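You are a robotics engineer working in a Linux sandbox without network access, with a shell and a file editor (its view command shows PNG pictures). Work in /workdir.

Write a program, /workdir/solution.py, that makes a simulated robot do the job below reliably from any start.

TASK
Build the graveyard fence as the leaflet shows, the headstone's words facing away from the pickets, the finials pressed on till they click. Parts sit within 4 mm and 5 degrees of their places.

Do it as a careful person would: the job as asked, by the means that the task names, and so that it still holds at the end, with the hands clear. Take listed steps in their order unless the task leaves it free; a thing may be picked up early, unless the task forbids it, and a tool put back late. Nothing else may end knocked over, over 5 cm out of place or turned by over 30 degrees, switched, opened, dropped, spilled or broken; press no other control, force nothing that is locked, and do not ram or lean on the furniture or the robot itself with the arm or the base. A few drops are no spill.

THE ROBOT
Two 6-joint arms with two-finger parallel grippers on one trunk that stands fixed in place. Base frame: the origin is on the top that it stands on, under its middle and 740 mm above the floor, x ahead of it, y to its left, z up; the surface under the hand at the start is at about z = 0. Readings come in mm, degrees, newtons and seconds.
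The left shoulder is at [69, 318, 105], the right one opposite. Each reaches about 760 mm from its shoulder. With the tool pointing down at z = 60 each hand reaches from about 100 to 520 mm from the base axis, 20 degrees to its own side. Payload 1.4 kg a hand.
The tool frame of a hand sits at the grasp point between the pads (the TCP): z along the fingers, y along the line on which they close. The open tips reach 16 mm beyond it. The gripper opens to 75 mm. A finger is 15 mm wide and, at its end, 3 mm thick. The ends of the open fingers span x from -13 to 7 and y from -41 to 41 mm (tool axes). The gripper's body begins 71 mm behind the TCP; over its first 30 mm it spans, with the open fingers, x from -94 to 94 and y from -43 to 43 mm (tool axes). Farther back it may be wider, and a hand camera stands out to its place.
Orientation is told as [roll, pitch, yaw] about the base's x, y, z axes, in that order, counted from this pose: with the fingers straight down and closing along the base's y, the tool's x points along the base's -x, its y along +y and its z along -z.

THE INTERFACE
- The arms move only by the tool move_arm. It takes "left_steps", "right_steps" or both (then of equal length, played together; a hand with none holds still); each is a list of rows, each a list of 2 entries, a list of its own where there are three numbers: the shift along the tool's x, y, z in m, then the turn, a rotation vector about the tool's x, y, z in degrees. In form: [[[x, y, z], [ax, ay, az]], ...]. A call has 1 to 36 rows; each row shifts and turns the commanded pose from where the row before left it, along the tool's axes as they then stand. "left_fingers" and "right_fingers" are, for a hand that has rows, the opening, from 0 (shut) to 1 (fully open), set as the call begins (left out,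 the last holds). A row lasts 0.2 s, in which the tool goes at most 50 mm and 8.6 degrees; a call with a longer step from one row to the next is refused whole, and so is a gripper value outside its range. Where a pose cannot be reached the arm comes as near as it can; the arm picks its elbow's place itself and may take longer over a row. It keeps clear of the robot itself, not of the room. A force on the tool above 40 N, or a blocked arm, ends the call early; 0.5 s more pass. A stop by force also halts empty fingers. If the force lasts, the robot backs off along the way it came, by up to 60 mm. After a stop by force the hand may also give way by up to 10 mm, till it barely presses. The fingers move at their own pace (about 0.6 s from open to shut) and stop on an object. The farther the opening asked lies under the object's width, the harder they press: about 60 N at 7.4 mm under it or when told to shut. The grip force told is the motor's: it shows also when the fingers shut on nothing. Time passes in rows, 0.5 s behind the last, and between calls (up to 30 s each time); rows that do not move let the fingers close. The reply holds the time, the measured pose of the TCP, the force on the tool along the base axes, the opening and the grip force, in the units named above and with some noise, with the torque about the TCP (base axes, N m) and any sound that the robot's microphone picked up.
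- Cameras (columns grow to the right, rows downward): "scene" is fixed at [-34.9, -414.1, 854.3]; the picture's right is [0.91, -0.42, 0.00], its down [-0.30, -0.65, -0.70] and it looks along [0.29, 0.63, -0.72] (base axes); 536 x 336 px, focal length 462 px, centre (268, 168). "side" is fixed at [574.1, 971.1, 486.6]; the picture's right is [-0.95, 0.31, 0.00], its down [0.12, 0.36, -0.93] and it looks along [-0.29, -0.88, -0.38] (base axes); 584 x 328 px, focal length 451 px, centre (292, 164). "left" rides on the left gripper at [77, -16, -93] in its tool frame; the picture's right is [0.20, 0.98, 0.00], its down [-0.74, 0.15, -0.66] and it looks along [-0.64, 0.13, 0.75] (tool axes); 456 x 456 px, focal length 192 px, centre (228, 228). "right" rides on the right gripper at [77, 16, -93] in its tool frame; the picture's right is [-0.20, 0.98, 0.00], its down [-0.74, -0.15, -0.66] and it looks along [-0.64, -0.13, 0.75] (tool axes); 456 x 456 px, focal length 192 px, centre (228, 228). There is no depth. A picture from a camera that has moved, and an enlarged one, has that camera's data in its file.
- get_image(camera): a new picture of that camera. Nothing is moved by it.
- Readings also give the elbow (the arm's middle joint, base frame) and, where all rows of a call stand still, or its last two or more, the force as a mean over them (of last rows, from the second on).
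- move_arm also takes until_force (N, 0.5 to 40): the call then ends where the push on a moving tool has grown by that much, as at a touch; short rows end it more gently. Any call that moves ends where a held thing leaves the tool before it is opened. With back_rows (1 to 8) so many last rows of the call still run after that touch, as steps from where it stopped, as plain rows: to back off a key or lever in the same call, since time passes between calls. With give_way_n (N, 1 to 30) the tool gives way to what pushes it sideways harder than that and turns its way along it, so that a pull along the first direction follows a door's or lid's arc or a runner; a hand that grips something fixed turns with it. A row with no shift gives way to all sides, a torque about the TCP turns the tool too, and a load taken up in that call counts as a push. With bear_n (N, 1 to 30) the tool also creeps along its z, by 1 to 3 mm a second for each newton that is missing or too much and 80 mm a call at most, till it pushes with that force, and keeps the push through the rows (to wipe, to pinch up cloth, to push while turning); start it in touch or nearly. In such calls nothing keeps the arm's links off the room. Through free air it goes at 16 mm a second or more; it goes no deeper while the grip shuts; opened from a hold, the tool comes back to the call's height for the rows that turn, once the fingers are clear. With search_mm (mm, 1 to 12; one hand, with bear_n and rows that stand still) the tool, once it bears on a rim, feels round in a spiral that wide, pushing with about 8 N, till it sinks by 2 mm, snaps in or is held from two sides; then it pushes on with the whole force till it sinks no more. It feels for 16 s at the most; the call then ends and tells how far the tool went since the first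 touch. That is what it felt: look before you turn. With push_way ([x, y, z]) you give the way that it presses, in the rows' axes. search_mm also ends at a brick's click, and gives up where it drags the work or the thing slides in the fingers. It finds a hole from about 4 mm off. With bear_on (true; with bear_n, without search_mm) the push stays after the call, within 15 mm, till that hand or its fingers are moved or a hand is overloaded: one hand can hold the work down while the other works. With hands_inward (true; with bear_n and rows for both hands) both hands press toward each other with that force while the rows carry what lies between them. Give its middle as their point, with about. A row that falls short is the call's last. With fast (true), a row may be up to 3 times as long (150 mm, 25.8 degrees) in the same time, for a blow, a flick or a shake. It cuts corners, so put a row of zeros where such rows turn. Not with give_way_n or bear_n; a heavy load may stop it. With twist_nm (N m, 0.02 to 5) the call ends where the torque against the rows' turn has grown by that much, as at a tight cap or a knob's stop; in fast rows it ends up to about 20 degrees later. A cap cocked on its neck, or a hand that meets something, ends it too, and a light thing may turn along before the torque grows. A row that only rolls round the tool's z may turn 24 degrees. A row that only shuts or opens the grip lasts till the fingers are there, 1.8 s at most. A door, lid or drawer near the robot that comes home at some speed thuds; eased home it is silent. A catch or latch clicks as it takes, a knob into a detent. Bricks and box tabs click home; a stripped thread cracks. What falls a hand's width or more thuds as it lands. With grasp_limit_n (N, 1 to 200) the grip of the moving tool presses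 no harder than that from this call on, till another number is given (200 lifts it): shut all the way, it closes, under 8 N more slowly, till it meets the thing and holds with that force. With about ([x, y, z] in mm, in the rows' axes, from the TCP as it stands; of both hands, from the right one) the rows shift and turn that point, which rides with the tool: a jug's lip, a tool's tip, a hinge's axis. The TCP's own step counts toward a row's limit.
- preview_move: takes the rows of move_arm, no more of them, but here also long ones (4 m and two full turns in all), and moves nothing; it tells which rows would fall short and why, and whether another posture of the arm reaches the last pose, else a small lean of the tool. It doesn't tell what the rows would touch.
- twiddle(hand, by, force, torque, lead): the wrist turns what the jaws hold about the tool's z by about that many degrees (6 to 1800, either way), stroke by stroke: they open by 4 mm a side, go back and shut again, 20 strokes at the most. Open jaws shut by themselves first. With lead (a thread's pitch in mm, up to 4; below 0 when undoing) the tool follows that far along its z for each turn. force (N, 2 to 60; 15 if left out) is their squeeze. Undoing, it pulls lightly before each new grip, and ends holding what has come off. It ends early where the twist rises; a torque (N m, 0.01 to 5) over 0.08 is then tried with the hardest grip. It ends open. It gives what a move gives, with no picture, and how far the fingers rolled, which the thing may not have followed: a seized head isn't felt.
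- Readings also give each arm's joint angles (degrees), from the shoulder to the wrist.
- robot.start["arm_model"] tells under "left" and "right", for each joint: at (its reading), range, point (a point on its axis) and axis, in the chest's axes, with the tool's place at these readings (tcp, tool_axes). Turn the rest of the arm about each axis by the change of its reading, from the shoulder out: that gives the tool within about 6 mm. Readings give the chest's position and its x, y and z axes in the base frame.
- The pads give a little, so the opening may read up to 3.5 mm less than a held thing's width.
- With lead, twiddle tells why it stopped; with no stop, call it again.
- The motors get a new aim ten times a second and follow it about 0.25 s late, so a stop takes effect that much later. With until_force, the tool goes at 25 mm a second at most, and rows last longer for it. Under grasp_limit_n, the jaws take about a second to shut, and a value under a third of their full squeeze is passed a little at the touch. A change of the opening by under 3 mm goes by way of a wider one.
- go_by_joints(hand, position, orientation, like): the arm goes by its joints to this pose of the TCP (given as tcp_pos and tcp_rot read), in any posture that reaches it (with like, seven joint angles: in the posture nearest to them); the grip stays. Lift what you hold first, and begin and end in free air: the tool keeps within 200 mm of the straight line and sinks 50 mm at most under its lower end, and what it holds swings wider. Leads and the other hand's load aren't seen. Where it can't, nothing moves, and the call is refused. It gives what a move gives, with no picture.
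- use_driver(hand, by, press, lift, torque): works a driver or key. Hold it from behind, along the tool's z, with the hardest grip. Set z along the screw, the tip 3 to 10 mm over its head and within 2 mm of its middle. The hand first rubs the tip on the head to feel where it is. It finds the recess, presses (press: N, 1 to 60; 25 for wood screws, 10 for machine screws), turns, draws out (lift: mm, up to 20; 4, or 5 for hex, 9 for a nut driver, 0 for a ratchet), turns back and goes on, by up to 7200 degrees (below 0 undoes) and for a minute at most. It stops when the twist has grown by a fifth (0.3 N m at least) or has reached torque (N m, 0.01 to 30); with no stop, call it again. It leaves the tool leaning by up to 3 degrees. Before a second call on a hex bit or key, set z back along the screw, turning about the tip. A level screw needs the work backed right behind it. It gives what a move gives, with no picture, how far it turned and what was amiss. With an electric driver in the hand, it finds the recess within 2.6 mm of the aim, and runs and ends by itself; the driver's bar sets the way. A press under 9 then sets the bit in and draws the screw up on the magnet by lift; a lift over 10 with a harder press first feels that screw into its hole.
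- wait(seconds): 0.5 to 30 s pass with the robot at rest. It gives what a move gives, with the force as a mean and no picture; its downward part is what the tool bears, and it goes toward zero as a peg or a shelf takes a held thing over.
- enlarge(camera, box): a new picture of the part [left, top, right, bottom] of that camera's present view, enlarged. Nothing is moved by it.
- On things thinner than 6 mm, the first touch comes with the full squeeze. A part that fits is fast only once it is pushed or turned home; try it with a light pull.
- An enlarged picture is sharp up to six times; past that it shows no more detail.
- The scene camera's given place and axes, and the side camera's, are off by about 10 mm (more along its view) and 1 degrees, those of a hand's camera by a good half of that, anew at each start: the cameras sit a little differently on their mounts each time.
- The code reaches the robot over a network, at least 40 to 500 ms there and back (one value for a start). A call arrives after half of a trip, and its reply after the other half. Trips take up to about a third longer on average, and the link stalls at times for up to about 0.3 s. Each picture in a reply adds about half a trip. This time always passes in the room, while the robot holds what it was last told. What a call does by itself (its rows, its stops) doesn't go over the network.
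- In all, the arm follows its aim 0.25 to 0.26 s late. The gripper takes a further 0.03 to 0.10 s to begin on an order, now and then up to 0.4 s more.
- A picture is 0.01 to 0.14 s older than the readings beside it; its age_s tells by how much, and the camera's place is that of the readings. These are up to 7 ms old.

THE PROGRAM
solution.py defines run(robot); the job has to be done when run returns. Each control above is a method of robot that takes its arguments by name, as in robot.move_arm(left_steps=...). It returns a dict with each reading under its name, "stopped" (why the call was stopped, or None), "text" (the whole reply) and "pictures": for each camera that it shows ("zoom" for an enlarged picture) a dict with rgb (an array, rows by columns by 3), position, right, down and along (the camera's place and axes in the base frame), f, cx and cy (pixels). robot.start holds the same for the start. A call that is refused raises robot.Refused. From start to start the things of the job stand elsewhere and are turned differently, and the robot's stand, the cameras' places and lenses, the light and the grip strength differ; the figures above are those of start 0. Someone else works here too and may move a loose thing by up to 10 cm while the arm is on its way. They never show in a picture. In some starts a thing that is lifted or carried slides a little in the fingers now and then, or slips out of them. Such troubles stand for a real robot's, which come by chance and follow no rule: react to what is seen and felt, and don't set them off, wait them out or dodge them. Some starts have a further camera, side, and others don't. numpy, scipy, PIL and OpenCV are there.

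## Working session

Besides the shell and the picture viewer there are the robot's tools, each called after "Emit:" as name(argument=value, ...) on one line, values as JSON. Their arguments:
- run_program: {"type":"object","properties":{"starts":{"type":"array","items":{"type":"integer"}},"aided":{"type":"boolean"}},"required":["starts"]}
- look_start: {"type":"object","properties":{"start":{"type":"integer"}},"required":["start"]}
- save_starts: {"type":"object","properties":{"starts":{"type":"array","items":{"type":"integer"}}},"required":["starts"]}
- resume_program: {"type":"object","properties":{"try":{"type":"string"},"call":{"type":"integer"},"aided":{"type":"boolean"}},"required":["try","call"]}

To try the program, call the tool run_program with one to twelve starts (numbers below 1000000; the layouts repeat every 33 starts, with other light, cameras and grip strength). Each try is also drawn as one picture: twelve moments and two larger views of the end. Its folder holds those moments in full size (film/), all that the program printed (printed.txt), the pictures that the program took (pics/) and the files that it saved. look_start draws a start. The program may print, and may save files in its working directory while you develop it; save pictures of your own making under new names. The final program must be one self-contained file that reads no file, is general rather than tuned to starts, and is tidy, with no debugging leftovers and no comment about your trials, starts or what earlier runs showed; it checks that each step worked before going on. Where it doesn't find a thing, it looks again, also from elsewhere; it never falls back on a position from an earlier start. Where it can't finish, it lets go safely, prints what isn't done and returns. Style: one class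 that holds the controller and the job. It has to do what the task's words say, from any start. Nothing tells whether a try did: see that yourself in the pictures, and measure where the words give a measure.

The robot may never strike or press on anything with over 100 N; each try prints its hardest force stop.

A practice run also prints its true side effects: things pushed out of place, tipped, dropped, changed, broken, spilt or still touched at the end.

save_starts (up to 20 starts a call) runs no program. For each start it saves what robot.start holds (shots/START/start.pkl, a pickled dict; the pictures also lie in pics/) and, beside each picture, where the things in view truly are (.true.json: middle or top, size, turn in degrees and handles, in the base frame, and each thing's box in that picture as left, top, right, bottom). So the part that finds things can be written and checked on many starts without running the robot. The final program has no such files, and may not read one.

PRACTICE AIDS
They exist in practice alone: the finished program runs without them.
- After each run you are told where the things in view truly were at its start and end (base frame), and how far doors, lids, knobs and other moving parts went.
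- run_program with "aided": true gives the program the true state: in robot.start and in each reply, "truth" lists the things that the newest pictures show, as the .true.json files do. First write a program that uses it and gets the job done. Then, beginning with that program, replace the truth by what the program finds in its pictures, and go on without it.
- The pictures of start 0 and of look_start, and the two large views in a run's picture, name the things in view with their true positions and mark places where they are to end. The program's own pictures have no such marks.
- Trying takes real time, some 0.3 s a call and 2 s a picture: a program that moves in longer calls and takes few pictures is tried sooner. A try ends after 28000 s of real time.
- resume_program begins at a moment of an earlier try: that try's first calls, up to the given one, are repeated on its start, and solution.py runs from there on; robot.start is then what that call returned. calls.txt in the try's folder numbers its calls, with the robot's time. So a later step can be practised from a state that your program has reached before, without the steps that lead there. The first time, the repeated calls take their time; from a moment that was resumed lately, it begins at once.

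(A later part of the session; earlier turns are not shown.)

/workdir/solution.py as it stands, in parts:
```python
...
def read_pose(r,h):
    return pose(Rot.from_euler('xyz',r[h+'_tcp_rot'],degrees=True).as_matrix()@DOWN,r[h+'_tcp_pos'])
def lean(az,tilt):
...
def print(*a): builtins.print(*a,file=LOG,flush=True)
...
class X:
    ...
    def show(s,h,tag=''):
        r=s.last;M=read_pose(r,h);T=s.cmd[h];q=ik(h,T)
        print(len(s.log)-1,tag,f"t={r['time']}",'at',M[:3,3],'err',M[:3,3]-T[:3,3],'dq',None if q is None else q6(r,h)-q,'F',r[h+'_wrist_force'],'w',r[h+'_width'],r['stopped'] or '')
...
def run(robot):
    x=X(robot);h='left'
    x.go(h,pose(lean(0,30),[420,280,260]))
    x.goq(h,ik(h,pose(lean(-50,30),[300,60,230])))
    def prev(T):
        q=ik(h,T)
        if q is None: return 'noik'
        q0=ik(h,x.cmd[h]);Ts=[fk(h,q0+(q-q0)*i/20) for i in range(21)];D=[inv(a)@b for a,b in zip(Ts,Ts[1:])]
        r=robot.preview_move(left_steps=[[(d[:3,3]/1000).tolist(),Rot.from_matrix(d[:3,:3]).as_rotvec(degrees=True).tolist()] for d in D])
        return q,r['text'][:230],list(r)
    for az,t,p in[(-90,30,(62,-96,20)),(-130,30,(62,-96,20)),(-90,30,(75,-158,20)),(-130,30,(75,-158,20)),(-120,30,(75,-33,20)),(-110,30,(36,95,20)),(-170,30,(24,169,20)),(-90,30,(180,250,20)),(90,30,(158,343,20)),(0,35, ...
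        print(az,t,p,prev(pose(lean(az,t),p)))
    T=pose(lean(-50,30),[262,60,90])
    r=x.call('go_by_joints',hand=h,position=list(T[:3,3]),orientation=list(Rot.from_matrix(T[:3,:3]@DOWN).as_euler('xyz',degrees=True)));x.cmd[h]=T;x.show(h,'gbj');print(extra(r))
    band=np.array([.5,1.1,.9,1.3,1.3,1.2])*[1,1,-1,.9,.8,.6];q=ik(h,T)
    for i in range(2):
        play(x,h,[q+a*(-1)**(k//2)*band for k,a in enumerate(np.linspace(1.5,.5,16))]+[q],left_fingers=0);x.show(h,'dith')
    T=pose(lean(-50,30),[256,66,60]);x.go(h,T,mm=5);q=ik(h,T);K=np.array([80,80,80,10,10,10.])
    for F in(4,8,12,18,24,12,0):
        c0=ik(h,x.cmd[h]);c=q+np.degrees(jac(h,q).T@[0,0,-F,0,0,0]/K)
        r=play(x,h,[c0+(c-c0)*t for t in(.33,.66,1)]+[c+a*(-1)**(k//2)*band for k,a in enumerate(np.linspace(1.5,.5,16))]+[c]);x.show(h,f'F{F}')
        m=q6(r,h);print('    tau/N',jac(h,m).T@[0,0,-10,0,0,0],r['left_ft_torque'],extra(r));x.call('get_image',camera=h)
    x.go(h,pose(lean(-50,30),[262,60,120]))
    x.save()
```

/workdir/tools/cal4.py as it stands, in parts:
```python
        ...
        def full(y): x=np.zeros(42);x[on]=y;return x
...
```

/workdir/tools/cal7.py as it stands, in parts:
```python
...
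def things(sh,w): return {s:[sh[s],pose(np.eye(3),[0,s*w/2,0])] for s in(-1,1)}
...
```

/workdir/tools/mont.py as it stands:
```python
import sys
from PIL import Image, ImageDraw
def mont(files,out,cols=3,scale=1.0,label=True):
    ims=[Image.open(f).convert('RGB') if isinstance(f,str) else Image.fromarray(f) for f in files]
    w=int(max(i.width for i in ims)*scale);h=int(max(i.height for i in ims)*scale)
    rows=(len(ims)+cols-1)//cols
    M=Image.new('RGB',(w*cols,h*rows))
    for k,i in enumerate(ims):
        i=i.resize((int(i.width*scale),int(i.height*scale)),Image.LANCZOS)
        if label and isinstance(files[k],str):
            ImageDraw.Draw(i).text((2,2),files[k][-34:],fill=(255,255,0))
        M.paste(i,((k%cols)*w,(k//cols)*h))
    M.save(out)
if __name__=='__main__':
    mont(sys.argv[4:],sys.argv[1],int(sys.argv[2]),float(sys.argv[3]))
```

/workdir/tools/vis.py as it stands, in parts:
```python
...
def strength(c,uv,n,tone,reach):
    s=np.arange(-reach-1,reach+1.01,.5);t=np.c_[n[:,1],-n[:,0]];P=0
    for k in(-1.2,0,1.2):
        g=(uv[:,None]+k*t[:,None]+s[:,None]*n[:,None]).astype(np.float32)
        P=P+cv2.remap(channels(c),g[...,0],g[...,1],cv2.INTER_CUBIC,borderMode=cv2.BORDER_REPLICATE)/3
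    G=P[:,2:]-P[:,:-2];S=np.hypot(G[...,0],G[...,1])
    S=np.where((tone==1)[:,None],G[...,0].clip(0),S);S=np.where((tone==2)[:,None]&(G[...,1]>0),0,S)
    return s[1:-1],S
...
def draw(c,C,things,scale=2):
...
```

```bash
cd /workdir; R=$(ls -d runs/*|tail -1); cat $R/dbg.txt
```

```text
1  t=1.8 at [414.2 279.4 247.1] err [ -5.8  -0.6 -12.9] dq [-0.13  1.    0.89  1.66 -0.82 -0.55] F [0.2, 0.3, 0.0] w 74.9 
2  t=4.2 at [301.5  63.7 224.9] err [ 1.5  3.7 -5.1] dq [-0.44  1.65 -1.22  1.94  0.58  0.6 ] F [1.5, -1.1, 1.9] w 74.9 
-90 30 (62, -96, 20) (array([ 89.67,  14.72, 114.95,  20.33,  89.84,  -0.28]), 'every row is in reach', ['stopped', 'text', 'every row is in reach', 'truth', 'pictures'])
-130 30 (62, -96, 20) (array([ 85.11,  18.47, 108.87,  30.42,  69.34, -40.79]), 'every row is in reach', ['stopped', 'text', 'every row is in reach', 'truth', 'pictures'])
-90 30 (75, -158, 20) (array([87.92, 27.16, 97.45, 25.41, 88.96, -1.8 ]), 'every row is in reach', ['stopped', 'text', 'every row is in reach', 'truth', 'pictures'])
-130 30 (75, -158, 20) (array([ 84.07,  31.4 ,  89.81,  36.91,  68.95, -41.81]), 'every row is in reach', ['stopped', 'text', 'every row is in reach', 'truth', 'pictures'])
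-120 30 (75, -33, 20) (array([ 82.73,   4.55, 126.31,  24.46,  72.37, -33.39]), "left hand would fall short: row 19, 20 (row 19: the arm would meet the robot's body; short by 6.0 mm and 1.0 degrees; no clear posture reaches the last pose from here)", ['stopped', 'text', 'left hand would fall short', 'truth', 'pictures'])
-110 30 (36, 95, 20) (array([ 93.02, -29.73, 152.81,  28.01,  81.61, -14.81]), "left hand would fall short: row 20 (row 20: the arm would meet the robot's body; short by 3.0 mm and 1.0 degrees; no clear posture reaches the last pose from here; it does with the tool turned by [13.0, 5.0, -5.0] degrees about th", ['stopped', 'text', 'left hand would fall short', 'truth', 'pictures'])
-170 30 (24, 169, 20) (array([ 86.12, -33.19, 152.13,  57.54,  60.19, -82.95]), "left hand would fall short: row 18, 19, 20 (row 18: the arm would meet the robot's body; short by 5.0 mm and 1.0 degrees; no clear posture reaches the last pose from here)", ['stopped', 'text', 'left hand would fall short', 'truth', 'pictures'])
-90 30 (180, 250, 20) (array([  2.36, -33.38, 152.18,  59.84,  60.03, -87.27]), "left hand would fall short: row 20 (row 20: the arm would meet the robot's body; short by 7.0 mm and 1.0 degrees; no clear posture reaches the last pose from here; it does with the tool turned by [0.0, 13.0, -8.0] degrees about th", ['stopped', 'text', 'left hand would fall short', 'truth', 'pictures'])
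90 30 (158, 343, 20) (array([  1.2 , -39.72, 154.46,  65.95, 119.99,  91.38]), "left hand would fall short: row 18, 19, 20 (row 18: the arm would meet the robot's body; short by 19.0 mm and 7.0 degrees; no clear posture reaches the last pose from here; it does with the tool turned by [0.0, 26.0, 15.0] degrees", ['stopped', 'text', 'left hand would fall short', 'truth', 'pictures'])
0 35 (256, 290, 130) (array([  4.19, -40.95, 133.8 ,  52.22,  92.4 ,   3.43]), 'every row is in reach', ['stopped', 'text', 'every row is in reach', 'truth', 'pictures'])
0 45 (256, 290, 130) (array([  5.22, -51.55, 141.09,  45.58,  93.69,   3.69]), "left hand would fall short: row 20 (row 20: the arm would meet the robot's body; short by 3.0 mm and 1.0 degrees; no clear posture reaches the last pose from here; it does with the tool turned by [-8.0, 11.0, -8.0] degrees about t", ['stopped', 'text', 'left hand would fall short', 'truth', 'pictures'])
0 35 (222, 297, 125) (array([  1.67, -49.78, 137.05,  57.75,  90.96,   1.37]), "left hand would fall short: row 20 (row 20: the arm would meet the robot's body; short by 8.0 mm and 2.0 degrees; no clear posture reaches the last pose from here; it does with the tool turned by [-9.0, 11.0, -6.0] degrees about t", ['stopped', 'text', 'left hand would fall short', 'truth', 'pictures'])
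-40 35 (222, 297, 125) (array([-16.78, -40.65, 132.92,  66.74,  61.32, -51.36]), 'every row is in reach', ['stopped', 'text', 'every row is in reach', 'truth', 'pictures'])
-40 0 (300, 100, 165) (array([39.83, 19.84, 72.04, 88.13, 90.  , -0.17]), 'every row is in reach', ['stopped', 'text', 'every row is in reach', 'truth', 'pictures'])
-40 0 (300, 100, 160) (array([39.83, 19.59, 73.53, 86.88, 90.  , -0.17]), 'every row is in reach', ['stopped', 'text', 'every row is in reach', 'truth', 'pictures'])
3 gbj t=7.2 at [254.5  68.1  83. ] err [-7.5  8.1 -7. ] dq [-0.3   1.6  -0.96  3.76 -0.95 -0.71] F [2.0, -1.5, 1.2] w 74.9 
[]
4 dith t=11.3 at [260.2  61.7  87.1] err [-1.8  1.7 -2.9] dq [0.   0.2  0.24 0.26 0.05 0.09] F [0.7, -0.7, 0.5] w 0.0 
5 dith t=15.3 at [260.9  60.8  89.3] err [-1.1  0.8 -0.7] dq [ 0.2   0.    0.04  0.26  0.15 -0.01] F [-0.3, -0.6, 0.1] w 0.0 
6  t=17.4 at [254.9  67.5  62.2] err [-1.1  1.5  2.2] dq [ 0.04  0.21 -1.07  1.76  0.07 -0.05] F [-0.4, 0.1, 1.7] w 0.0 
7 F4 t=22.1 at [254.7  67.6  61.1] err [ 7.3  -8.67 12.59] dq [ 0.04 -0.91 -1.19 -0.92 -0.03 -0.15] F [-0.8, -1.4, 5.0] w 0.0 
    tau/N [ 0.    2.83  3.21  0.8  -0.    0.  ] [-0.01, 0.0, -0.01] []
9 F8 t=26.9 at [255.2  68.6  60.7] err [ 16.71 -18.3   22.71] dq [-0.06 -1.82 -2.01 -2.8   0.17 -0.15] F [-1.2, 0.2, 10.0] w 0.0 
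    tau/N [ 0.    2.82  3.21  0.8  -0.01  0.  ] [-0.03, -0.03, 0.0] []
11 F12 t=31.7 at [254.3  68.6  60.2] err [ 24.99 -29.26  31.76] dq [-0.06 -2.74 -2.74 -4.88 -0.03 -0.25] F [-0.8, 2.1, 12.6] w 0.0 
    tau/N [ 0.    2.82  3.21  0.8  -0.    0.  ] [-0.03, -0.02, -0.03] []
13 F18 t=36.5 at [253.4  70.3  57.7] err [ 38.28 -44.5   41.69] dq [-0.06 -3.57 -4.02 -7.3   0.17 -0.15] F [-1.6, 0.5, 17.3] w 0.0 
    tau/N [ 0.    2.8   3.17  0.76 -0.01  0.  ] [-0.07, -0.08, -0.03] []
15 F24 t=41.3 at [251.7  72.7  54.1] err [ 51.15 -59.5   48.23] dq [ -0.06  -4.59  -5.01 -10.12   0.18  -0.05] F [-0.7, 1.1, 21.7] w 0.0 
    tau/N [ 0.    2.77  3.13  0.74 -0.01  0.  ] [-0.14, -0.09, 0.01] []
17 F12 t=46.1 at [254.9  69.1  60.2] err [ 25.59 -28.76  31.76] dq [-0.16 -2.64 -2.84 -4.78  0.07 -0.05] F [-3.7, 1.4, 13.4] w 0.0 
    tau/N [ 0.    2.82  3.2   0.8  -0.    0.  ] [-0.06, -0.05, 0.0] []
19 F0 t=50.9 at [255.7  67.8  61.5] err [-0.3  1.8  1.5] dq [-0.06 -0.19 -0.27  0.76  0.17 -0.05] F [-0.6, 0.2, 1.5] w 0.0 
    tau/N [ 0.    2.84  3.22  0.81 -0.01  0.  ] [0.06, 0.06, 0.04] []
21  t=52.3 at [266.4  56.  115. ] err [ 4.4 -4.  -5. ] dq [-0.1   0.34  1.31 -2.94  0.15 -0.01] F [-0.5, -0.4, -2.6] w 0.0 
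```

```bash
cd /workdir && mkdir -p src && cat > src/a_model.py <<'E'
"""Builds the graveyard fence: headstone, tall pickets, short pickets, rail, finials.

The outlines of the kit's parts are fitted to the edges in the pictures. One Kalman filter holds
the places of the parts together with the errors of the cameras and the arms, so each look also
calibrates the robot. The arms are steered by their joints: a small fading shake frees them of
their friction, and a push is asked for through their stiffness. Units: mm, degrees, newtons.
"""
import cv2
import numpy as np
from scipy.sparse.csgraph import dijkstra
from scipy.spatial import ConvexHull
from scipy.spatial.transform import Rotation


# ---------------------------------------------------------------- poses (4 x 4 matrices)

def unit(v):
    return v / (np.linalg.norm(v, axis=-1, keepdims=True) + 1e-12)


def pose(axes, origin):
    out = np.zeros(np.shape(axes)[:-2] + (4, 4))
    out[..., :3, :3], out[..., :3, 3], out[..., 3, 3] = axes, origin, 1
    return out


def shift(x=0.0, y=0.0, z=0.0):
    return pose(np.eye(3), [x, y, z])


def turn(axis, angle):
    """A turn about x, y or z (0, 1, 2); an array of angles gives an array of poses."""
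    i, j = (axis + 1) % 3, (axis + 2) % 3
    cos, sin = np.cos(np.radians(angle)), np.sin(np.radians(angle))
    out = np.zeros(np.shape(angle) + (4, 4)) + np.eye(4)
    out[..., i, i], out[..., i, j], out[..., j, i], out[..., j, j] = cos, -sin, sin, cos
    return out


def twist(step):
    """The pose of a shift and a rotation vector."""
    step = np.array(step, float)
    return pose(Rotation.from_rotvec(step[..., 3:], degrees=True).as_matrix(), step[..., :3])


def untwist(place):
    angles = Rotation.from_matrix(place[..., :3, :3]).as_rotvec(degrees=True)
    return np.concatenate([place[..., :3, 3], angles], -1)


def inv(place):
    return np.linalg.inv(place)


def carry(place, points):
    """Points of a pose's own frame, told in the outer frame."""
    points = np.asarray(points, float)
    if points.ndim == 1:
        return place[..., :3, :3] @ points + place[..., :3, 3]
    return points @ np.swapaxes(place[..., :3, :3], -1, -2) + place[..., None, :3, 3]


def lean(heading, tilt):
    """The tool pointing down, then tilted so that its fingers point toward the heading."""
    return turn(2, heading) @ turn(1, 180 - tilt)


def lattice(*ranges):
    return np.stack(np.meshgrid(*ranges, indexing="ij"), -1).reshape(-1, len(ranges)).astype(float)


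def span(reach, step):
    count = round(reach / step)
    return np.arange(-count, count + 1) * step


# ---------------------------------------------------------------- shapes
# A shape has samples of its edges (for seeing), convex solids (for hiding and colliding) and
# points on its skin. An edge sample is a row with these columns:

POINT, TANGENT, FACE_A, FACE_B, OUTWARD = (slice(i, i + 3) for i in range(0, 15, 3))
SHARP, TONE = 15, 16
PLAIN, DARK, WARM = 0, 1, 2  # how the inside of an outline differs from its outside


def circle(radius, z, x=0.0, y=0.0, count=40):
    angle = np.arange(count) * 2 * np.pi / count
    return np.c_[x + radius * np.cos(angle), y + radius * np.sin(angle), np.full(count, z)]


def oblong(x0, x1, y0, y1, z):
    y0, y1 = sorted((y0, y1))
    return np.array([[x1, y0, z], [x1, y1, z], [x0, y1, z], [x0, y0, z]], float)


def box(x0, x1, y0, y1, z0, z1):
    return [oblong(x0, x1, y0, y1, z0), oblong(x0, x1, y0, y1, z1)]


def lathe(profile, count=40, x=0.0):
    return [circle(radius, z, x, count=count) for radius, z in profile]


def loft(loops, tone=PLAIN, step=3.0, skip=(), creases=True):
    """Edge samples of the surface through a stack of loops; skip names loops to leave out."""
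    loops = np.array(loops)
    middles = np.broadcast_to(loops.mean(1, keepdims=True), loops.shape)
    here = np.concatenate([middles[:1], loops, middles[-1:]])
    ahead = np.roll(here, -1, 1)
    faces = unit(np.cross(ahead[1:] - here[:-1], here[1:] - ahead[:-1]))
    rings = np.delete(np.stack([here[1:-1], ahead[1:-1], faces[:-1], faces[1:]], 2), list(skip), 0)
    ribs = np.stack([here[1:-2], here[2:-1], faces[1:-1], np.roll(faces[1:-1], 1, 1)], 2)
    edges = np.concatenate([rings, ribs]).reshape(-1, 4, 3)
    counts = np.linalg.norm((edges[:, 1] - edges[:, 0]) / step, axis=1).round().astype(int).clip(1)
    along = np.concatenate([(np.arange(n) + 0.5) / n for n in counts])[:, None]
    start, end, a, b = np.repeat(edges, counts, 0).transpose(1, 0, 2)
    return np.c_[start + along * (end - start), unit(end - start), a, b, unit(a + b),
                 creases & ((a * b).sum(1) < 0.3), np.full(len(a), tone)]


def spot(radius, z, x, y, tone, count=28):
    """Edge samples of a hole or a screw head in a level face."""
    points = circle(radius, z, x, y, count)
    outward, up = unit(points - [x, y, z]), np.tile([0, 0, 1.0], (count, 1))
    return np.c_[points, np.cross(up, outward), up, up, outward, np.tile([1, tone], (count, 1))]


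def shape(solids, edges=(), grain=10.0):
    hulls, skin = [], []
    for loops in solids:
        hull = ConvexHull(np.concatenate(loops))
        hulls.append(np.unique(hull.equations.round(4), axis=0))
        spread = []
        for corners in hull.points[hull.simplices]:
            n = int(2 * np.ptp(corners, axis=0).max() / grain) + 1
            mix = np.array([(i, j, n - i - j) for i in range(n + 1) for j in range(n + 1 - i)])
            spread.append(mix @ corners / n)
        spread = np.concatenate(spread)
        spread = spread[np.argsort(-np.linalg.norm(spread - hull.points.mean(0), axis=1))]
        kept = np.unique((spread / grain).round(), axis=0, return_index=True)[1]
        skin += [hull.points[hull.vertices], spread[kept]]
    skin = np.unique(np.concatenate(skin).round(2), axis=0)
    return {"edges": np.concatenate([np.zeros((0, 17)), *edges]), "solids": hulls, "skin": skin,
            "low": skin.min(0), "high": skin.max(0), "middle": (skin.min(0) + skin.max(0)) / 2}


def slot(x, z0, z1):
    """The four walls that take the headstone's foot: their solids and their edges."""
    walls = [box(x + a, x + a + 5, -33.4, 33.4, z0, z1) for a in (-12.4, 7.4)]
    walls += [box(x - 7.5, x + 7.5, 28.5 * s, 33.4 * s, z0, z1) for s in (-1, 1)]
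    outer = box(x - 12.4, x + 12.4, -33.3, 33.3, z0, z1)
    return walls, loft(outer + box(x - 7.6, x + 7.6, -28.5, 28.5, z0, z1)[::-1], step=2)


def picket(height):
    shaft = [(5, 0), (8, 4), (8, height - 4), (5, height)]
    collar = [(8, 88), (12.4, 94), (12.4, 98)]
    edges = loft(lathe(shaft[:2] + collar + [(8, 98)] + shaft[2:]), DARK, 3, (2, 5), False)
    return shape([lathe(shaft, 10), lathe(collar, 10)], [edges])


def finger(side):
    """A finger with its slide; the pad lies in the plane y = 0."""
    cuts = [(-48, -58.3, 6.3, 3.0, 22.1), (-36, -49.6, 6.3, 2.25, 17.1),
            (-24, -39.2, 6.3, 1.6, 12.0), (-14, -30.0, 6.3, 1.0, 7.7), (-6, -22.7, 6.3, 0.45, 6.3),
            (0, -17.2, 6.3, 0.1, 5.2), (8, -10.2, 6.3, 0.1, 3.75), (13.6, -5.0, 6.2, 0.0, 2.8)]
    loops = [oblong(x0, x1, side * y0, side * y1, z) for z, x0, x1, y0, y1 in cuts]
    tip = oblong(-3.5, 4.0, 0, side * 2.5, 15.5)
    root = box(-88, 6.3, side * 3, side * 25, -57, -48)
    x = -28 if side > 0 else -88
    slide = box(x, x + 28, -side * 23, side * 27, -71, -57)
    edges = loft(loops, DARK, 2, range(len(loops) - 1), False)
    return shape([loops[:4], loops[3:] + [tip], root, slide], [edges], 8)


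def make_shapes():
    plate, ridge = box(-58, 26, -125, 125, 0, 12), box(-19, 19, -120, 120, 12, 44)
    base_walls, base_slot = slot(-40, 12, 25.5)
    base_edges = [loft(plate, step=5), loft(ridge, step=5), base_slot]
    base_edges += [spot(8.1, 44, 0, y, DARK) for y in HOLES]
    base_edges += [spot(3.5, 12, -40, y, WARM, 10) for y in (-105, 105)]
    block, sole = box(-46, 46, -46, 46, 0, 33.7), box(-20, 20, -45, 45, 0, 6)
    holder_walls, holder_slot = slot(0, 6, 19)
    rail = box(-16, 16, -120, 120, 0, 12)
    finial = [(11.5, 0), (11.5, 17), (5.7, 20.6), (10.3, 29.3), (1.7, 48)]
    arc = np.linspace(0, np.pi, 15)
    rim = np.r_[[[28, 0]], np.c_[28 * np.cos(arc), 48 + 28 * np.sin(arc)], [[-28, 0]]]
    stone = [np.c_[np.full(len(rim), x), rim] for x in (-7, 7)]
    sheet = [oblong(-96.5, -96, -210, 210, 0), oblong(96, 96.5, -210, 210, 265)]
    camera = carry(shift(85, 0, -102), lattice((-15, 15), (-32, 32), (-16, 16)))
    stalk = [oblong(-20, -19, -7, 7, -128), oblong(-20, 80, -20, 20, -112), camera[:4] * [1, .6, 1]]
    return {
        "base": shape([plate, ridge] + base_walls, base_edges, 30),
        "block": shape([block], [loft(block, WARM)], 30),
        "holder": shape([sole] + holder_walls, [loft(sole, WARM), holder_slot], 30),
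        "leaflet": shape([sheet + [oblong(-96, 60, -200, 200, 0)]], [loft(sheet, step=12)], 60),
        "stone": shape([stone], [loft(stone, step=2)]),
        "tall": picket(165),
        "short": picket(135),
        "rail": shape([rail], [loft(rail, WARM, 4)] + [spot(8.6, 12, 0, y, PLAIN) for y in HOLES]),
        "finial": shape([lathe(finial[:3], 10), lathe(finial[2:], 10)],
                        [loft(lathe(finial), step=1.5, skip=(2,), creases=False)]),
        "finger+": finger(1),
        "finger-": finger(-1),
        "palm": shape([box(-86, -2, -43, 43, -84, -70), box(-94, -72, -16, 16, -112, -84),
                       lathe([(29, -198), (29, -84)], 10, -44)], grain=12),
        "camera": shape([[camera], stalk], grain=12),
        "wrist": shape([box(-30, 30, -33, 33, -30, 30), lathe([(30, 28), (30, 92)], 8, 74),
                        box(0, 74, -33, 33, 20, 60)], grain=22),
        "forearm": shape([box(30, 250, -24, 24, 36, 84), box(-42, 70, -42, 42, -42, 84)], grain=22),
        "upper arm": shape([box(-26, 26, -30, 30, 0, 264), box(-38, 38, -48, 48, -38, 75),
                            box(-38, 38, -48, 48, 190, 300)], grain=40),
        "shoulder": shape([lathe([(52, -105), (52, 30)], 10)], grain=40),
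        "mast": shape([lathe([(50, 0), (50, 45), (36, 100)], 10),
                       [circle(22, 60, count=8), circle(22, 560, -170, count=8)],
                       box(-195, -135, -28, 28, 530, 680), box(-175, -90, -75, 75, 650, 730)],
                      grain=80),
    }


HOLES = (-90, -30, 30, 90)
SHAPES = make_shapes()
LIMBS = ("shoulder", "upper arm", "forearm", "wrist")


# ---------------------------------------------------------------- arms

HAND = {"left": -1, "right": 1}
FOOT = {"left": shift(60, 300, 105), "right": shift(60, -300, 105)}
LOWEST = np.array([-146, -86, 4, -86, 4, -116.0])
HIGHEST = np.array([171, 116, 173, 88, 176, 116.0])
STIFFNESS = np.array([80, 80, 80, 10, 10, 10.0])  # N m per radian
FLEX = 0.11  # how far the links bend under a load, as a share of how far the motors give
FRICTION = np.array([0.35, 0.6, 0.65, 1.0, 0.9, 0.9])  # how far a moving joint trails
SHAKE = np.array([0.5, 1.1, -0.9, 1.2, 1.05, 0.75])  # a swing that just frees each joint


def chain(side, joints):
    """The frames of the six links and of the tool, from the arm's foot."""
    s, q = HAND[side], np.moveaxis(np.asarray(joints, float), -1, 0)
    frames = [turn(2, s * q[0])]
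    for step in (shift(20) @ turn(1, q[1]), shift(z=264) @ turn(1, q[2] - 90),
                 shift(245, 0, 60) @ turn(1, q[3]), shift(74) @ turn(2, s * (90 - q[4])),
                 shift(35.3) @ turn(0, s * q[5]), shift(131, 0, -44) @ turn(1, 90)):
        frames.append(frames[-1] @ step)
    return np.array(frames)


def joint_lines(side, frames):
    """Each joint's axis and a point on it."""
    s = HAND[side]
    axes = [sign * frame[..., :3, k]
            for frame, k, sign in zip(frames, (2, 1, 1, 1, 2, 0), (s, 1, 1, 1, -s, s))]
    return np.array(axes), frames[:6, ..., :3, 3]


def solve_joints(side, tool):
    """The joint angles for a pose of the tool told from the arm's foot, or None."""
    s = HAND[side]
    wrist = carry(tool, [-44, 0, -166.3])
    heading = np.degrees(np.arctan2(wrist[1], wrist[0]))
    local = turn(2, -heading) @ tool
    swing, pitch = np.arcsin(np.clip(local[1, 2], -1, 1)), np.arctan2(-local[2, 2], local[0, 2])
    out, up = np.hypot(*wrist[:2]) - 20 - 74 * np.cos(pitch), wrist[2] + 74 * np.sin(pitch)
    fore = np.hypot(245, 60)
    cos = (out ** 2 + up ** 2 - 264 ** 2 - fore ** 2) / (2 * 264 * fore)
    if abs(cos) > 0.97:
        return None
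    shoulder = np.arctan2(out, up) - np.arctan2(fore * np.sqrt(1 - cos ** 2), 264 + fore * cos)
    elbow = np.arccos(cos) + np.arctan2(60, 245)
    shoulder, elbow, pitch, swing = np.degrees([shoulder, elbow, pitch, swing])
    rest = turn(2, -swing) @ turn(1, -pitch) @ local
    roll = np.degrees(np.arctan2(rest[2, 1], rest[1, 1]))
    return np.array([s * heading, shoulder, elbow, pitch + 90 - shoulder - elbow,
                     90 - s * swing, s * roll])


def read_tool(reply, side):
    axes = Rotation.from_euler("xyz", reply[side + "_tcp_rot"], degrees=True).as_matrix()
    return pose(axes, reply[side + "_tcp_pos"]) @ lean(0, 0)


# ---------------------------------------------------------------- pictures

def camera_pose(picture):
    axes = Rotation.from_matrix(np.c_[picture["right"], picture["down"], picture["along"]])
    return pose(axes.as_matrix(), picture["position"])


def develop(picture, camera):
    """Adds the two layers in which edges are sought: brightness and warmth of colour."""
    rgb = picture["rgb"].astype(np.float32)
    bright = rgb.mean(2) / max(70.0, float(np.percentile(rgb, 70)))
    warm = np.log((rgb[..., 0] + 25) / (rgb[..., 2] + 25))
    layers = np.dstack([cv2.GaussianBlur(bright, (0, 0), 0.7), cv2.GaussianBlur(warm, (0, 0), 1.0)])
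    return dict(picture, camera=camera, layers=layers, size=np.array(rgb.shape[1::-1]))


def project(picture, points):
    centre = [picture["cx"] - 0.5, picture["cy"] - 0.5]
    return points[..., :2] * (picture["f"] / np.maximum(points[..., 2:], 1.0)) + centre


def in_frame(picture, points, border=4):
    pixels = project(picture, points)
    inside = (pixels > border) & (pixels < picture["size"] - 1 - border)
    return inside.all(-1) & (points[..., 2] > 15)


def sample(image, pixels):
    pixels = pixels.astype(np.float32)
    return cv2.remap(image, pixels[..., 0], pixels[..., 1], cv2.INTER_CUBIC,
                     borderMode=cv2.BORDER_REPLICATE)


def hidden(points, eye, kind, place, grow):
    """Which points a body, grown by a margin, hides from the eye."""
    body, back = SHAPES[kind], inv(place)
    points, eye, grow = carry(back, points), carry(back, eye), np.zeros(len(points)) + grow
    miss = np.linalg.norm(np.cross(unit(points - eye), body["middle"] - eye), axis=1)
    near = np.flatnonzero(miss < np.linalg.norm(body["high"] - body["middle"]) + grow)
    out = np.zeros(len(points), bool)
    for planes in body["solids"] if len(near) else ():
        a = points[near] @ planes[:, :3].T + planes[:, 3] - grow[near, None]
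        b = planes[:, :3] @ eye + planes[:, 3] - grow[near, None]
        cut = a / (a - b + 1e-9)
        enter = np.where(a > 0, np.where(b > 0, 2, cut), 0).max(1)
        out[near] |= enter < np.where((b > 0) & (a <= 0), cut, 1).min(1)
    return out


def facing(kind, eye):
    """The edge samples of a shape that are turned to an eye given in the shape's frame."""
    edges = SHAPES[kind]["edges"]
    sight = unit(eye - edges[:, POINT])
    a, b = (sight * edges[:, FACE_A]).sum(1), (sight * edges[:, FACE_B]).sum(1)
    crease = (edges[:, SHARP] > 0) & (a > 0.04) & (b > 0.04)
    edges = edges.copy()
    edges[crease & (a != b), TONE] = PLAIN
    return edges[((a * b < 0) | crease) & (np.abs((sight * edges[:, TANGENT]).sum(1)) < 0.97)]


def trace(picture, view, edges):
    """Pixels and outward normals of edge samples; view is the shape's pose in the camera."""
    pixels, ahead, outside = (project(picture, carry(view, edges[:, POINT] + 0.1 * step))
                              for step in (0, edges[:, TANGENT], edges[:, OUTWARD]))
    normals = unit(ahead - pixels)[:, ::-1] * [-1, 1]
    return pixels, normals * np.where(((outside - pixels) * normals).sum(1) < 0, -1, 1)[:, None]


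def nearest_edges(picture, pixels, normals, tones, reach):
    """For each sample: how far along its normal the likeliest edge lies, and its strength."""
    steps = span(reach + 1, 0.5)
    line = pixels[:, None] + steps[:, None] * normals[:, None]
    aside = (normals[:, ::-1] * [1, -1])[:, None]
    profile = np.mean([sample(picture["layers"], line + k * aside) for k in (-1.5, 0, 1.5)], 0)
    slope = profile[:, 2:] - profile[:, :-2]
    power = np.where((tones == DARK)[:, None], slope[..., 0], np.linalg.norm(slope, axis=2))
    power[(tones == WARM)[:, None] & (slope[..., 1] > -0.01)] = 0
    before, peak, after, steps = power[:, :-2], power[:, 1:-1], power[:, 2:], steps[2:-2]
    found = np.where((peak > before) & (peak >= after) & (peak > 0.022), peak, 0)
    pick = np.arange(len(pixels)), (np.sqrt(found) / (1 + (steps / (0.7 * reach)) ** 2)).argmax(1)
    bend = np.minimum(before[pick] - 2 * peak[pick] + after[pick], -1e-9)
    return steps[pick[1]] + np.clip(0.25 * (before[pick] - after[pick]) / bend, -1, 1), found[pick]


def edge_fields(picture, blur):
    """For each tone, the direction of the edges at every pixel, faded where they are faint."""
    if ("fields", blur) not in picture:
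        layers = cv2.GaussianBlur(picture["layers"], (0, 0), blur)
        slope = (cv2.Sobel(layers, -1, 1, 0) + 1j * cv2.Sobel(layers, -1, 0, 1)) * (blur / 8)
        slope[..., 1] *= 1.5
        size = np.abs(slope)
        fields = np.array([(slope ** 2).sum(2) / ((size ** 2).sum(2) + 0.02 ** 2),
                           slope[..., 0] / np.hypot(size[..., 0], 0.04),
                           -slope[..., 1] / np.hypot(size[..., 1], 0.06)], np.complex64)
        fields[:, [0, -1]] = fields[:, :, [0, -1]] = 0
        picture["fields", blur] = fields
    return picture["fields", blur]


def agreement(picture, points, normals, tones, blur):
    """How well each of many placings of an outline (points in the camera) lies on edges."""
    pixels = np.clip(project(picture, points) + 0.5, 0, picture["size"] - 1).astype(int)
    way = (normals[:, 0] - 1j * normals[:, 1]) ** np.where(tones == PLAIN, 2, 1)
    met = edge_fields(picture, blur)[tones.astype(int), pixels[..., 1], pixels[..., 0]]
    return (met @ way.astype(np.complex64)).real / len(tones)


E
cat > src/b_state.py <<'E'
# ---------------------------------------------------------------- the kit

# The ways a thing can rest on the table, each with the turn after which it looks the same again.
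STANDING = {"base": 360, "block": 90, "holder": 180, "leaflet": 360, "rail": 180, "finial": 0}
LYING = {
    "tall": [(shift(-82, 0, 7.8) @ turn(1, 87.1), 360)],
    "short": [(shift(-67, 0, 7.8) @ turn(1, 87.1), 360)],
    "finial": [(shift(-22, 0, 12) @ turn(1, 93), 360)],
    "stone": [(shift(-38, 0, 7) @ turn(1, 90), 360), (shift(), 180),
              (shift(0, 38, 28) @ turn(0, 90), 360)],
    "rail": [(shift(-6, 0, 16) @ turn(1, 90), 180)],
}
ON_TABLE = (4, 4, 0.2, 0.1, 0.1, 4)  # doubt about a thing just found standing on the table
PLAY = np.array([0.15, 0.08, 0.06, 0.1, 0.15, 0.2])  # slack in the joints
WANDER = np.array([0.7, 0.7, 0.7, 0.15, 0.15, 0.15])  # error of the tool that goes with posture
POSTURE = np.array([30, 0, 100, 60, 90, 0.0])
TABLE = lattice(np.arange(-20, 641, 20), np.arange(-300, 701, 20), [15])


class FenceBuilder:
    """The controller and the job."""

    def __init__(self, robot):
        self.robot, self.reply, self.side = robot, robot.start, "left"
        self.random = np.random.default_rng(0)
        self.state, self.index, self.doubt = {}, {}, np.zeros((0, 0))
        self.things, self.fitted, self.held = {}, set(), None
        self.lens = {name: develop(p, name) for name, p in robot.start["pictures"].items()}
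        self.fixed = [name for name in self.lens if name not in HAND]
        self.joints, self.command, self.trim, self.told_mount, self.width = {}, {}, {}, {}, {}
        self.bend = {side: np.zeros(6) for side in HAND}
        for name in self.fixed:
            self.declare(name, camera_pose(self.lens[name]), (8, 8, 18, 0.8, 0.8, 0.8))
        for side in HAND:
            tool = read_tool(robot.start, side)
            self.joints[side] = self.command[side] = solve_joints(side, inv(FOOT[side]) @ tool)
            self.trim[side], self.width[side] = np.zeros(6), robot.start[side + "_width"]
            self.told_mount[side] = inv(tool) @ camera_pose(self.lens[side])
            self.declare((side, "mount"), self.told_mount[side], (4, 4, 9, 0.4, 0.4, 0.4))
            self.declare((side, "foot"), FOOT[side], (15, 15, 5, 1, 1, 1))
            self.declare((side, "zero"), np.zeros(6), 1.8)
            self.declare((side, "sag"), np.array([0, 2, 2, 4, 4, 0.0]), (0, 2, 3, 5, 5, 0))
            self.declare((side, "gain"), np.zeros(6), (0.003, 0.01, 0.01, 0.005, 0.005, 0.002))
            self.declare((side, "play"), np.zeros(6), PLAY)
            self.declare((side, "wander"), np.zeros(6), WANDER)

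    # ------------------------------------------------------------ the estimate

    def declare(self, name, value, doubt):
        """Starts one block of the filter anew. It is a pose or a vector of six."""
        if name not in self.index:
            self.index[name] = slice(len(self.doubt), len(self.doubt) + 6)
            self.doubt = np.pad(self.doubt, (0, 6))
        at = self.index[name]
        self.state[name] = value
        self.doubt[at] = self.doubt[:, at] = 0
        self.doubt[at, at] = np.diag((np.zeros(6) + doubt) ** 2)

    def loosen(self, name, doubt):
        """Adds doubt about a thing's pose, told along the axes of the table or of the hand."""
        axes, at = np.kron(np.eye(2), self.state[name][:3, :3]), self.index[name]
        self.doubt[at, at] += axes.T @ np.diag(np.square(doubt)) @ axes

    def put(self, name, place, doubt):
        self.things[name] = name.split()[0]
        self.declare(name, place, 0)
        self.loosen(name, doubt)

    def fade(self, name, keep, doubt):
        """Lets an error that goes with the posture be partly forgotten."""
        at, keep = self.index[name], np.zeros(6) + keep
        self.state[name] = self.state[name] * keep
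        self.doubt[at] *= keep[:, None]
        self.doubt[:, at] *= keep
        self.doubt[at, at] += np.diag((1 - keep ** 2) * doubt ** 2)

    def joint_error(self, side, joints):
        """True angles less read ones, and how that depends on the filter's blocks."""
        frames = chain(side, joints)
        axes, points = joint_lines(side, frames)
        lever = np.cross(axes, points - carry(frames[5], [45, 0, 0]))[..., 2] / 1000
        terms = {"zero": 1, "play": 1, "sag": np.moveaxis(lever, 0, -1), "gain": joints - POSTURE}
        return sum(self.state[side, key] * term for key, term in terms.items()), terms

    def frames(self, side, joints=None):
        """Where the links and the tool truly are at these readings (or at the present ones)."""
        joints = self.joints[side] - self.bend[side] if joints is None else joints
        frames = self.state[side, "foot"] @ chain(side, joints + self.joint_error(side, joints)[0])
        frames[6] = frames[6] @ twist(self.state[side, "wander"])
        return frames

    def joints_for(self, tool, margin=2.5):
        """The readings at which the tool truly has this pose; None if it is out of reach."""
        side = self.side
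        true = solve_joints(side, inv(self.state[side, "foot"]) @ tool
                            @ twist(-self.state[side, "wander"]))
        if true is None:
            return None
        joints = true - self.joint_error(side, true - self.state[side, "zero"])[0]
        return joints if min((joints - LOWEST).min(), (HIGHEST - joints).min()) > margin else None

    def tool(self):
        return self.frames(self.side)[6]

    def place(self, name):
        return self.tool() @ self.state[name] if name == self.held else self.state[name]

    def middle(self, name):
        return carry(self.place(name), SHAPES[name.split()[0]]["middle"])

    def skin(self, name):
        return carry(self.place(name), SHAPES[self.things[name]]["skin"])

    def eye(self, camera):
        if camera in HAND:
            return self.frames(camera)[6] @ self.state[camera, "mount"]
        return self.state[camera]

    def arm_bodies(self, side, joints=None, width=None):
        frames = self.frames(side, joints)
        half = (self.width[side] if width is None else width) / 2
        places = dict(zip(LIMBS, frames), palm=frames[6], camera=frames[6])
        places.update({"finger+": frames[6] @ shift(y=half), "finger-": frames[6] @ shift(y=-half)})
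        return {(side, kind): (kind, place) for kind, place in places.items()}

    def bodies(self):
        """All that is known to be in the room: name -> (shape, pose)."""
        out = {name: (kind, self.place(name)) for name, kind in self.things.items()}
        out["mast"] = "mast", shift(*(self.state["left", "foot"] - FOOT["left"])[:2, 3])
        return {**out, **self.arm_bodies("left"), **self.arm_bodies("right")}

    def sway(self, name):
        """How a camera or a body moves in the room (shift at the origin, turn) with the state."""
        out = np.zeros((6, len(self.doubt)))

        def rides_on(block, place):
            axes, spin = place[:3, :3], np.radians(place[:3, :3])
            out[:, self.index[block]] = np.block([[axes, np.cross(place[:3, 3], spin.T).T],
                                                  [0 * axes, spin]])

        side = self.side if name == self.held else name[0] if isinstance(name, tuple) else name
        if side in HAND:
            frames = self.frames(side)
            axes, points = joint_lines(side, frames)
            screws = np.radians(np.c_[np.cross(points, axes), axes].T)
            for key, term in self.joint_error(side, self.joints[side])[1].items():
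                out[:, self.index[side, key]] = screws * term
            rides_on((side, "foot"), self.state[side, "foot"])
            rides_on((side, "wander"), frames[6])
        if name in HAND:
            rides_on((name, "mount"), self.eye(name))
        elif name in self.state:
            rides_on(name, self.place(name))
        return out

    # ------------------------------------------------------------ seeing

    def snap(self, camera, around=None, border=8):
        """A new picture, enlarged round the given points if there are any."""
        lens, frame = self.lens[camera], None
        if around is not None:
            pixels = project(lens, carry(inv(self.eye(camera)), around))
            low = np.clip(pixels.min(0) - border, 0, lens["size"])
            high = np.clip(pixels.max(0) + border, 0, lens["size"])
            half = lens["size"] / 2 * max(((high - low) / lens["size"]).max(), 1 / 5.5)
            centre = np.clip((low + high) / 2, half, lens["size"] - half)
            if half[0] < 0.42 * lens["size"][0]:
                frame = [round(v) for v in np.r_[centre - half, centre + half]]
        if frame:
            picture = self.robot.enlarge(camera=camera, box=frame)["pictures"]["zoom"]
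        else:
            picture = self.robot.get_image(camera=camera)["pictures"][camera]
        if camera in HAND:
            tool = camera_pose(picture) @ inv(self.told_mount[camera])
            self.joints[camera] = solve_joints(camera, inv(FOOT[camera]) @ tool)
        return develop(picture, camera)

    def in_sight(self, picture, points, bodies, owners=None):
        """Which points show in a picture. A body hides its own points without a margin."""
        camera = picture["camera"]
        eye = self.eye(camera)
        seen = in_frame(picture, carry(inv(eye), points))
        for number, (name, (kind, place)) in enumerate(bodies.items()):
            if name != (camera, "camera") and seen.any():
                grow = 0.8 if name in self.things or name[0] == camera else 3.0
                if owners is not None:
                    grow = np.where(owners[seen] == number, -0.3, grow)
                seen[seen] = ~hidden(points[seen], eye[:3, 3], kind, place, grow)
        return seen

    def outlines(self, picture, names):
        """The edge samples of these bodies that should show in a picture, a few pixels apart."""
        bodies, eye, edges = self.bodies(), self.eye(picture["camera"]), {}
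        for name in names:
            kind, place = bodies[name]
            rows = facing(kind, carry(inv(place), eye[:3, 3]))
            cells = project(picture, carry(inv(eye) @ place, rows[:, POINT])) // 2.5
            edges[name] = rows[np.unique(cells @ [1, 4099], return_index=True)[1]]
        numbers = [list(bodies).index(name) for name in names]
        owners = np.repeat(numbers, [len(edges[name]) for name in names])
        points = np.concatenate([carry(bodies[n][1], edges[n][:, POINT]) for n in names])
        seen = self.in_sight(picture, points, bodies, owners)
        edges = {name: edges[name][seen[owners == k]] for name, k in zip(names, numbers)}
        return {name: rows for name, rows in edges.items() if len(rows) >= 10}

    def fit(self, pictures, names, seed=None):
        """Corrects the state by the outlines of these bodies. Tells for each what share of its
        samples lies on an edge, and how many there are. seed maps a body to a first guess of
        its pose in the first picture's camera."""
        prior, size = dict(self.state), len(self.doubt)
        step = np.zeros(size)
        for round_, limit in enumerate(((0, 0) if seed else ()) + (9, 6, 4, 3, 2.5)):
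            if round_ in (0, 2, 4):
                shown = [self.outlines(picture, names) for picture in pictures]
                sways = {n: self.sway(n) for n in set(names) | {p["camera"] for p in pictures}}
            bodies, tally = self.bodies(), {}
            weight, pull = np.zeros((size, size)), np.zeros(size)
            for picture, edges in zip(pictures if limit else pictures[:1], shown):
                eye = self.eye(picture["camera"])
                for name, rows in edges.items():
                    if not limit and name not in seed:
                        continue
                    view = inv(eye) @ bodies[name][1]
                    pixels, normals = trace(picture, view, rows)
                    local = carry(view, rows[:, POINT])
                    scale = picture["f"] / local[:, 2:]
                    slope = np.c_[normals, -(normals * local[:, :2]).sum(1) / local[:, 2]]
                    slope = scale * slope @ eye[:3, :3].T
                    slope = np.c_[slope, np.cross(carry(eye, local), slope)]
                    link = sways[name] - sways[picture["camera"]]
                    grain = max(1.0, 0.4 * float(np.median(scale)))
                    if limit:
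                        unsure = (slope @ (link @ self.doubt @ link.T) * slope).sum(1).mean()
                        reach = np.clip(3 * np.sqrt(abs(unsure)), 2.5 * grain, limit * grain)
                        off, power = nearest_edges(picture, pixels, normals, rows[:, TONE], reach)
                        trust = np.minimum(power / 0.08, 1) / (1 + (3 * off / reach) ** 2)
                        hits = (power > 0) & (np.abs(off) < grain)
                        tally[name] = tally.get(name, 0) + np.array([hits.sum(), len(rows)])
                    else:
                        off = ((trace(picture, seed[name], rows)[0] - pixels) * normals).sum(1)
                        trust = np.ones(len(rows))
                    trust = trust / (0.8 * grain) ** 2 / max(1, len(rows) / 150)
                    weight += link.T @ (slope.T * trust @ slope) @ link
                    pull += link.T @ (slope.T @ (trust * off))
            doubt = np.linalg.solve(np.eye(size) + self.doubt @ weight, self.doubt)
            step = doubt @ (pull + weight @ step)
            for name, at in self.index.items():
                value = prior[name]
                self.state[name] = value + step[at] if value.ndim == 1 else value @ twist(step[at])
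        self.doubt = (doubt + doubt.T) / 2
        return {name: (hits / count, count) for name, (hits, count) in tally.items()}

    def rehearse(self, pictures, names, seed=None):
        """What fit would tell, with the state left as it is."""
        state, doubt = dict(self.state), self.doubt.copy()
        marks = self.fit(pictures, names, seed)
        self.state, self.doubt = state, doubt
        return marks

    def absorb(self, pictures, names=None, seed=None):
        """Fits these things (or all), leaving out those that are not where they were thought."""
        names = list(self.things if names is None else names)
        state, doubt = dict(self.state), self.doubt.copy()
        marks = self.fit(pictures, names, seed)
        good = [name for name in marks if marks[name][0] > 0.55]
        if len(good) < len(marks):
            self.state, self.doubt = state, doubt
            if good:
                marks.update(self.fit(pictures, good, seed))
        self.show(pictures, marks)  #D
        return marks

    def align(self, picture, names, pivot, steps, blur=2.0):
        """A seed for fit: of the given steps about a pivot, the one that lays these bodies
        together best on the picture's edges."""
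        edges, bodies = self.outlines(picture, names), self.bodies()
        if not edges:
            return None
        back = inv(self.eye(picture["camera"]))
        views = {name: back @ bodies[name][1] for name in edges}
        rows = np.concatenate([np.c_[carry(views[n], e[:, POINT]), trace(picture, views[n], e)[1],
                                     e[:, TONE]] for n, e in edges.items()])
        rows = rows[self.random.permutation(len(rows))[:200]]
        moves = back @ pivot @ twist(steps) @ inv(back @ pivot)
        scores = [agreement(picture, carry(batch, rows[:, :3]), rows[:, 3:5], rows[:, 5], blur)
                  for batch in np.array_split(moves, len(moves) // 2000 + 1)]
        return {name: moves[np.concatenate(scores).argmax()] @ views[name] for name in views}

    def calibrate_mount(self, picture):
        """Finds how a hand's camera sits, from the outline of the open fingers."""
        side = picture["camera"]
        fingers = [(side, "finger+"), (side, "finger-")]
        steps = lattice(span(11, 1), span(11, 1), span(26, 2), [0], [0], [0])
        self.absorb([picture], fingers, self.align(picture, fingers, self.eye(side), steps))

    def orient(self, picture):
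        """Takes in a picture whose camera may be far from where it is thought to be."""
        camera = picture["camera"]
        names = [name for name in self.things if name not in (self.held, "leaflet")]
        link = (self.sway(camera) - self.sway(names[0]))[3:]
        unsure = np.degrees(np.sqrt(np.trace(link @ self.doubt @ link.T)))
        seed = None
        if unsure > 0.9:
            pan, roll = span(min(2.5 * unsure, 11), 0.8), span(min(1.5 * unsure, 7.5), 2.5)
            steps = lattice([0], [0], span(min(4 * unsure, 24), 12), pan, pan, roll)
            seed = self.align(picture, names, self.eye(camera), steps)
        return self.absorb([picture], names, seed)

    # ------------------------------------------------------------ finding things

    def sweep(self, picture, kind, rests, cells):
        """The poses on the table, near the given cells, where a picture looks most like a shape."""
        eye, found, size = self.eye(picture["camera"]), [], 60
        back = inv(eye)
        radius = np.linalg.norm(SHAPES[kind]["high"] - SHAPES[kind]["middle"])
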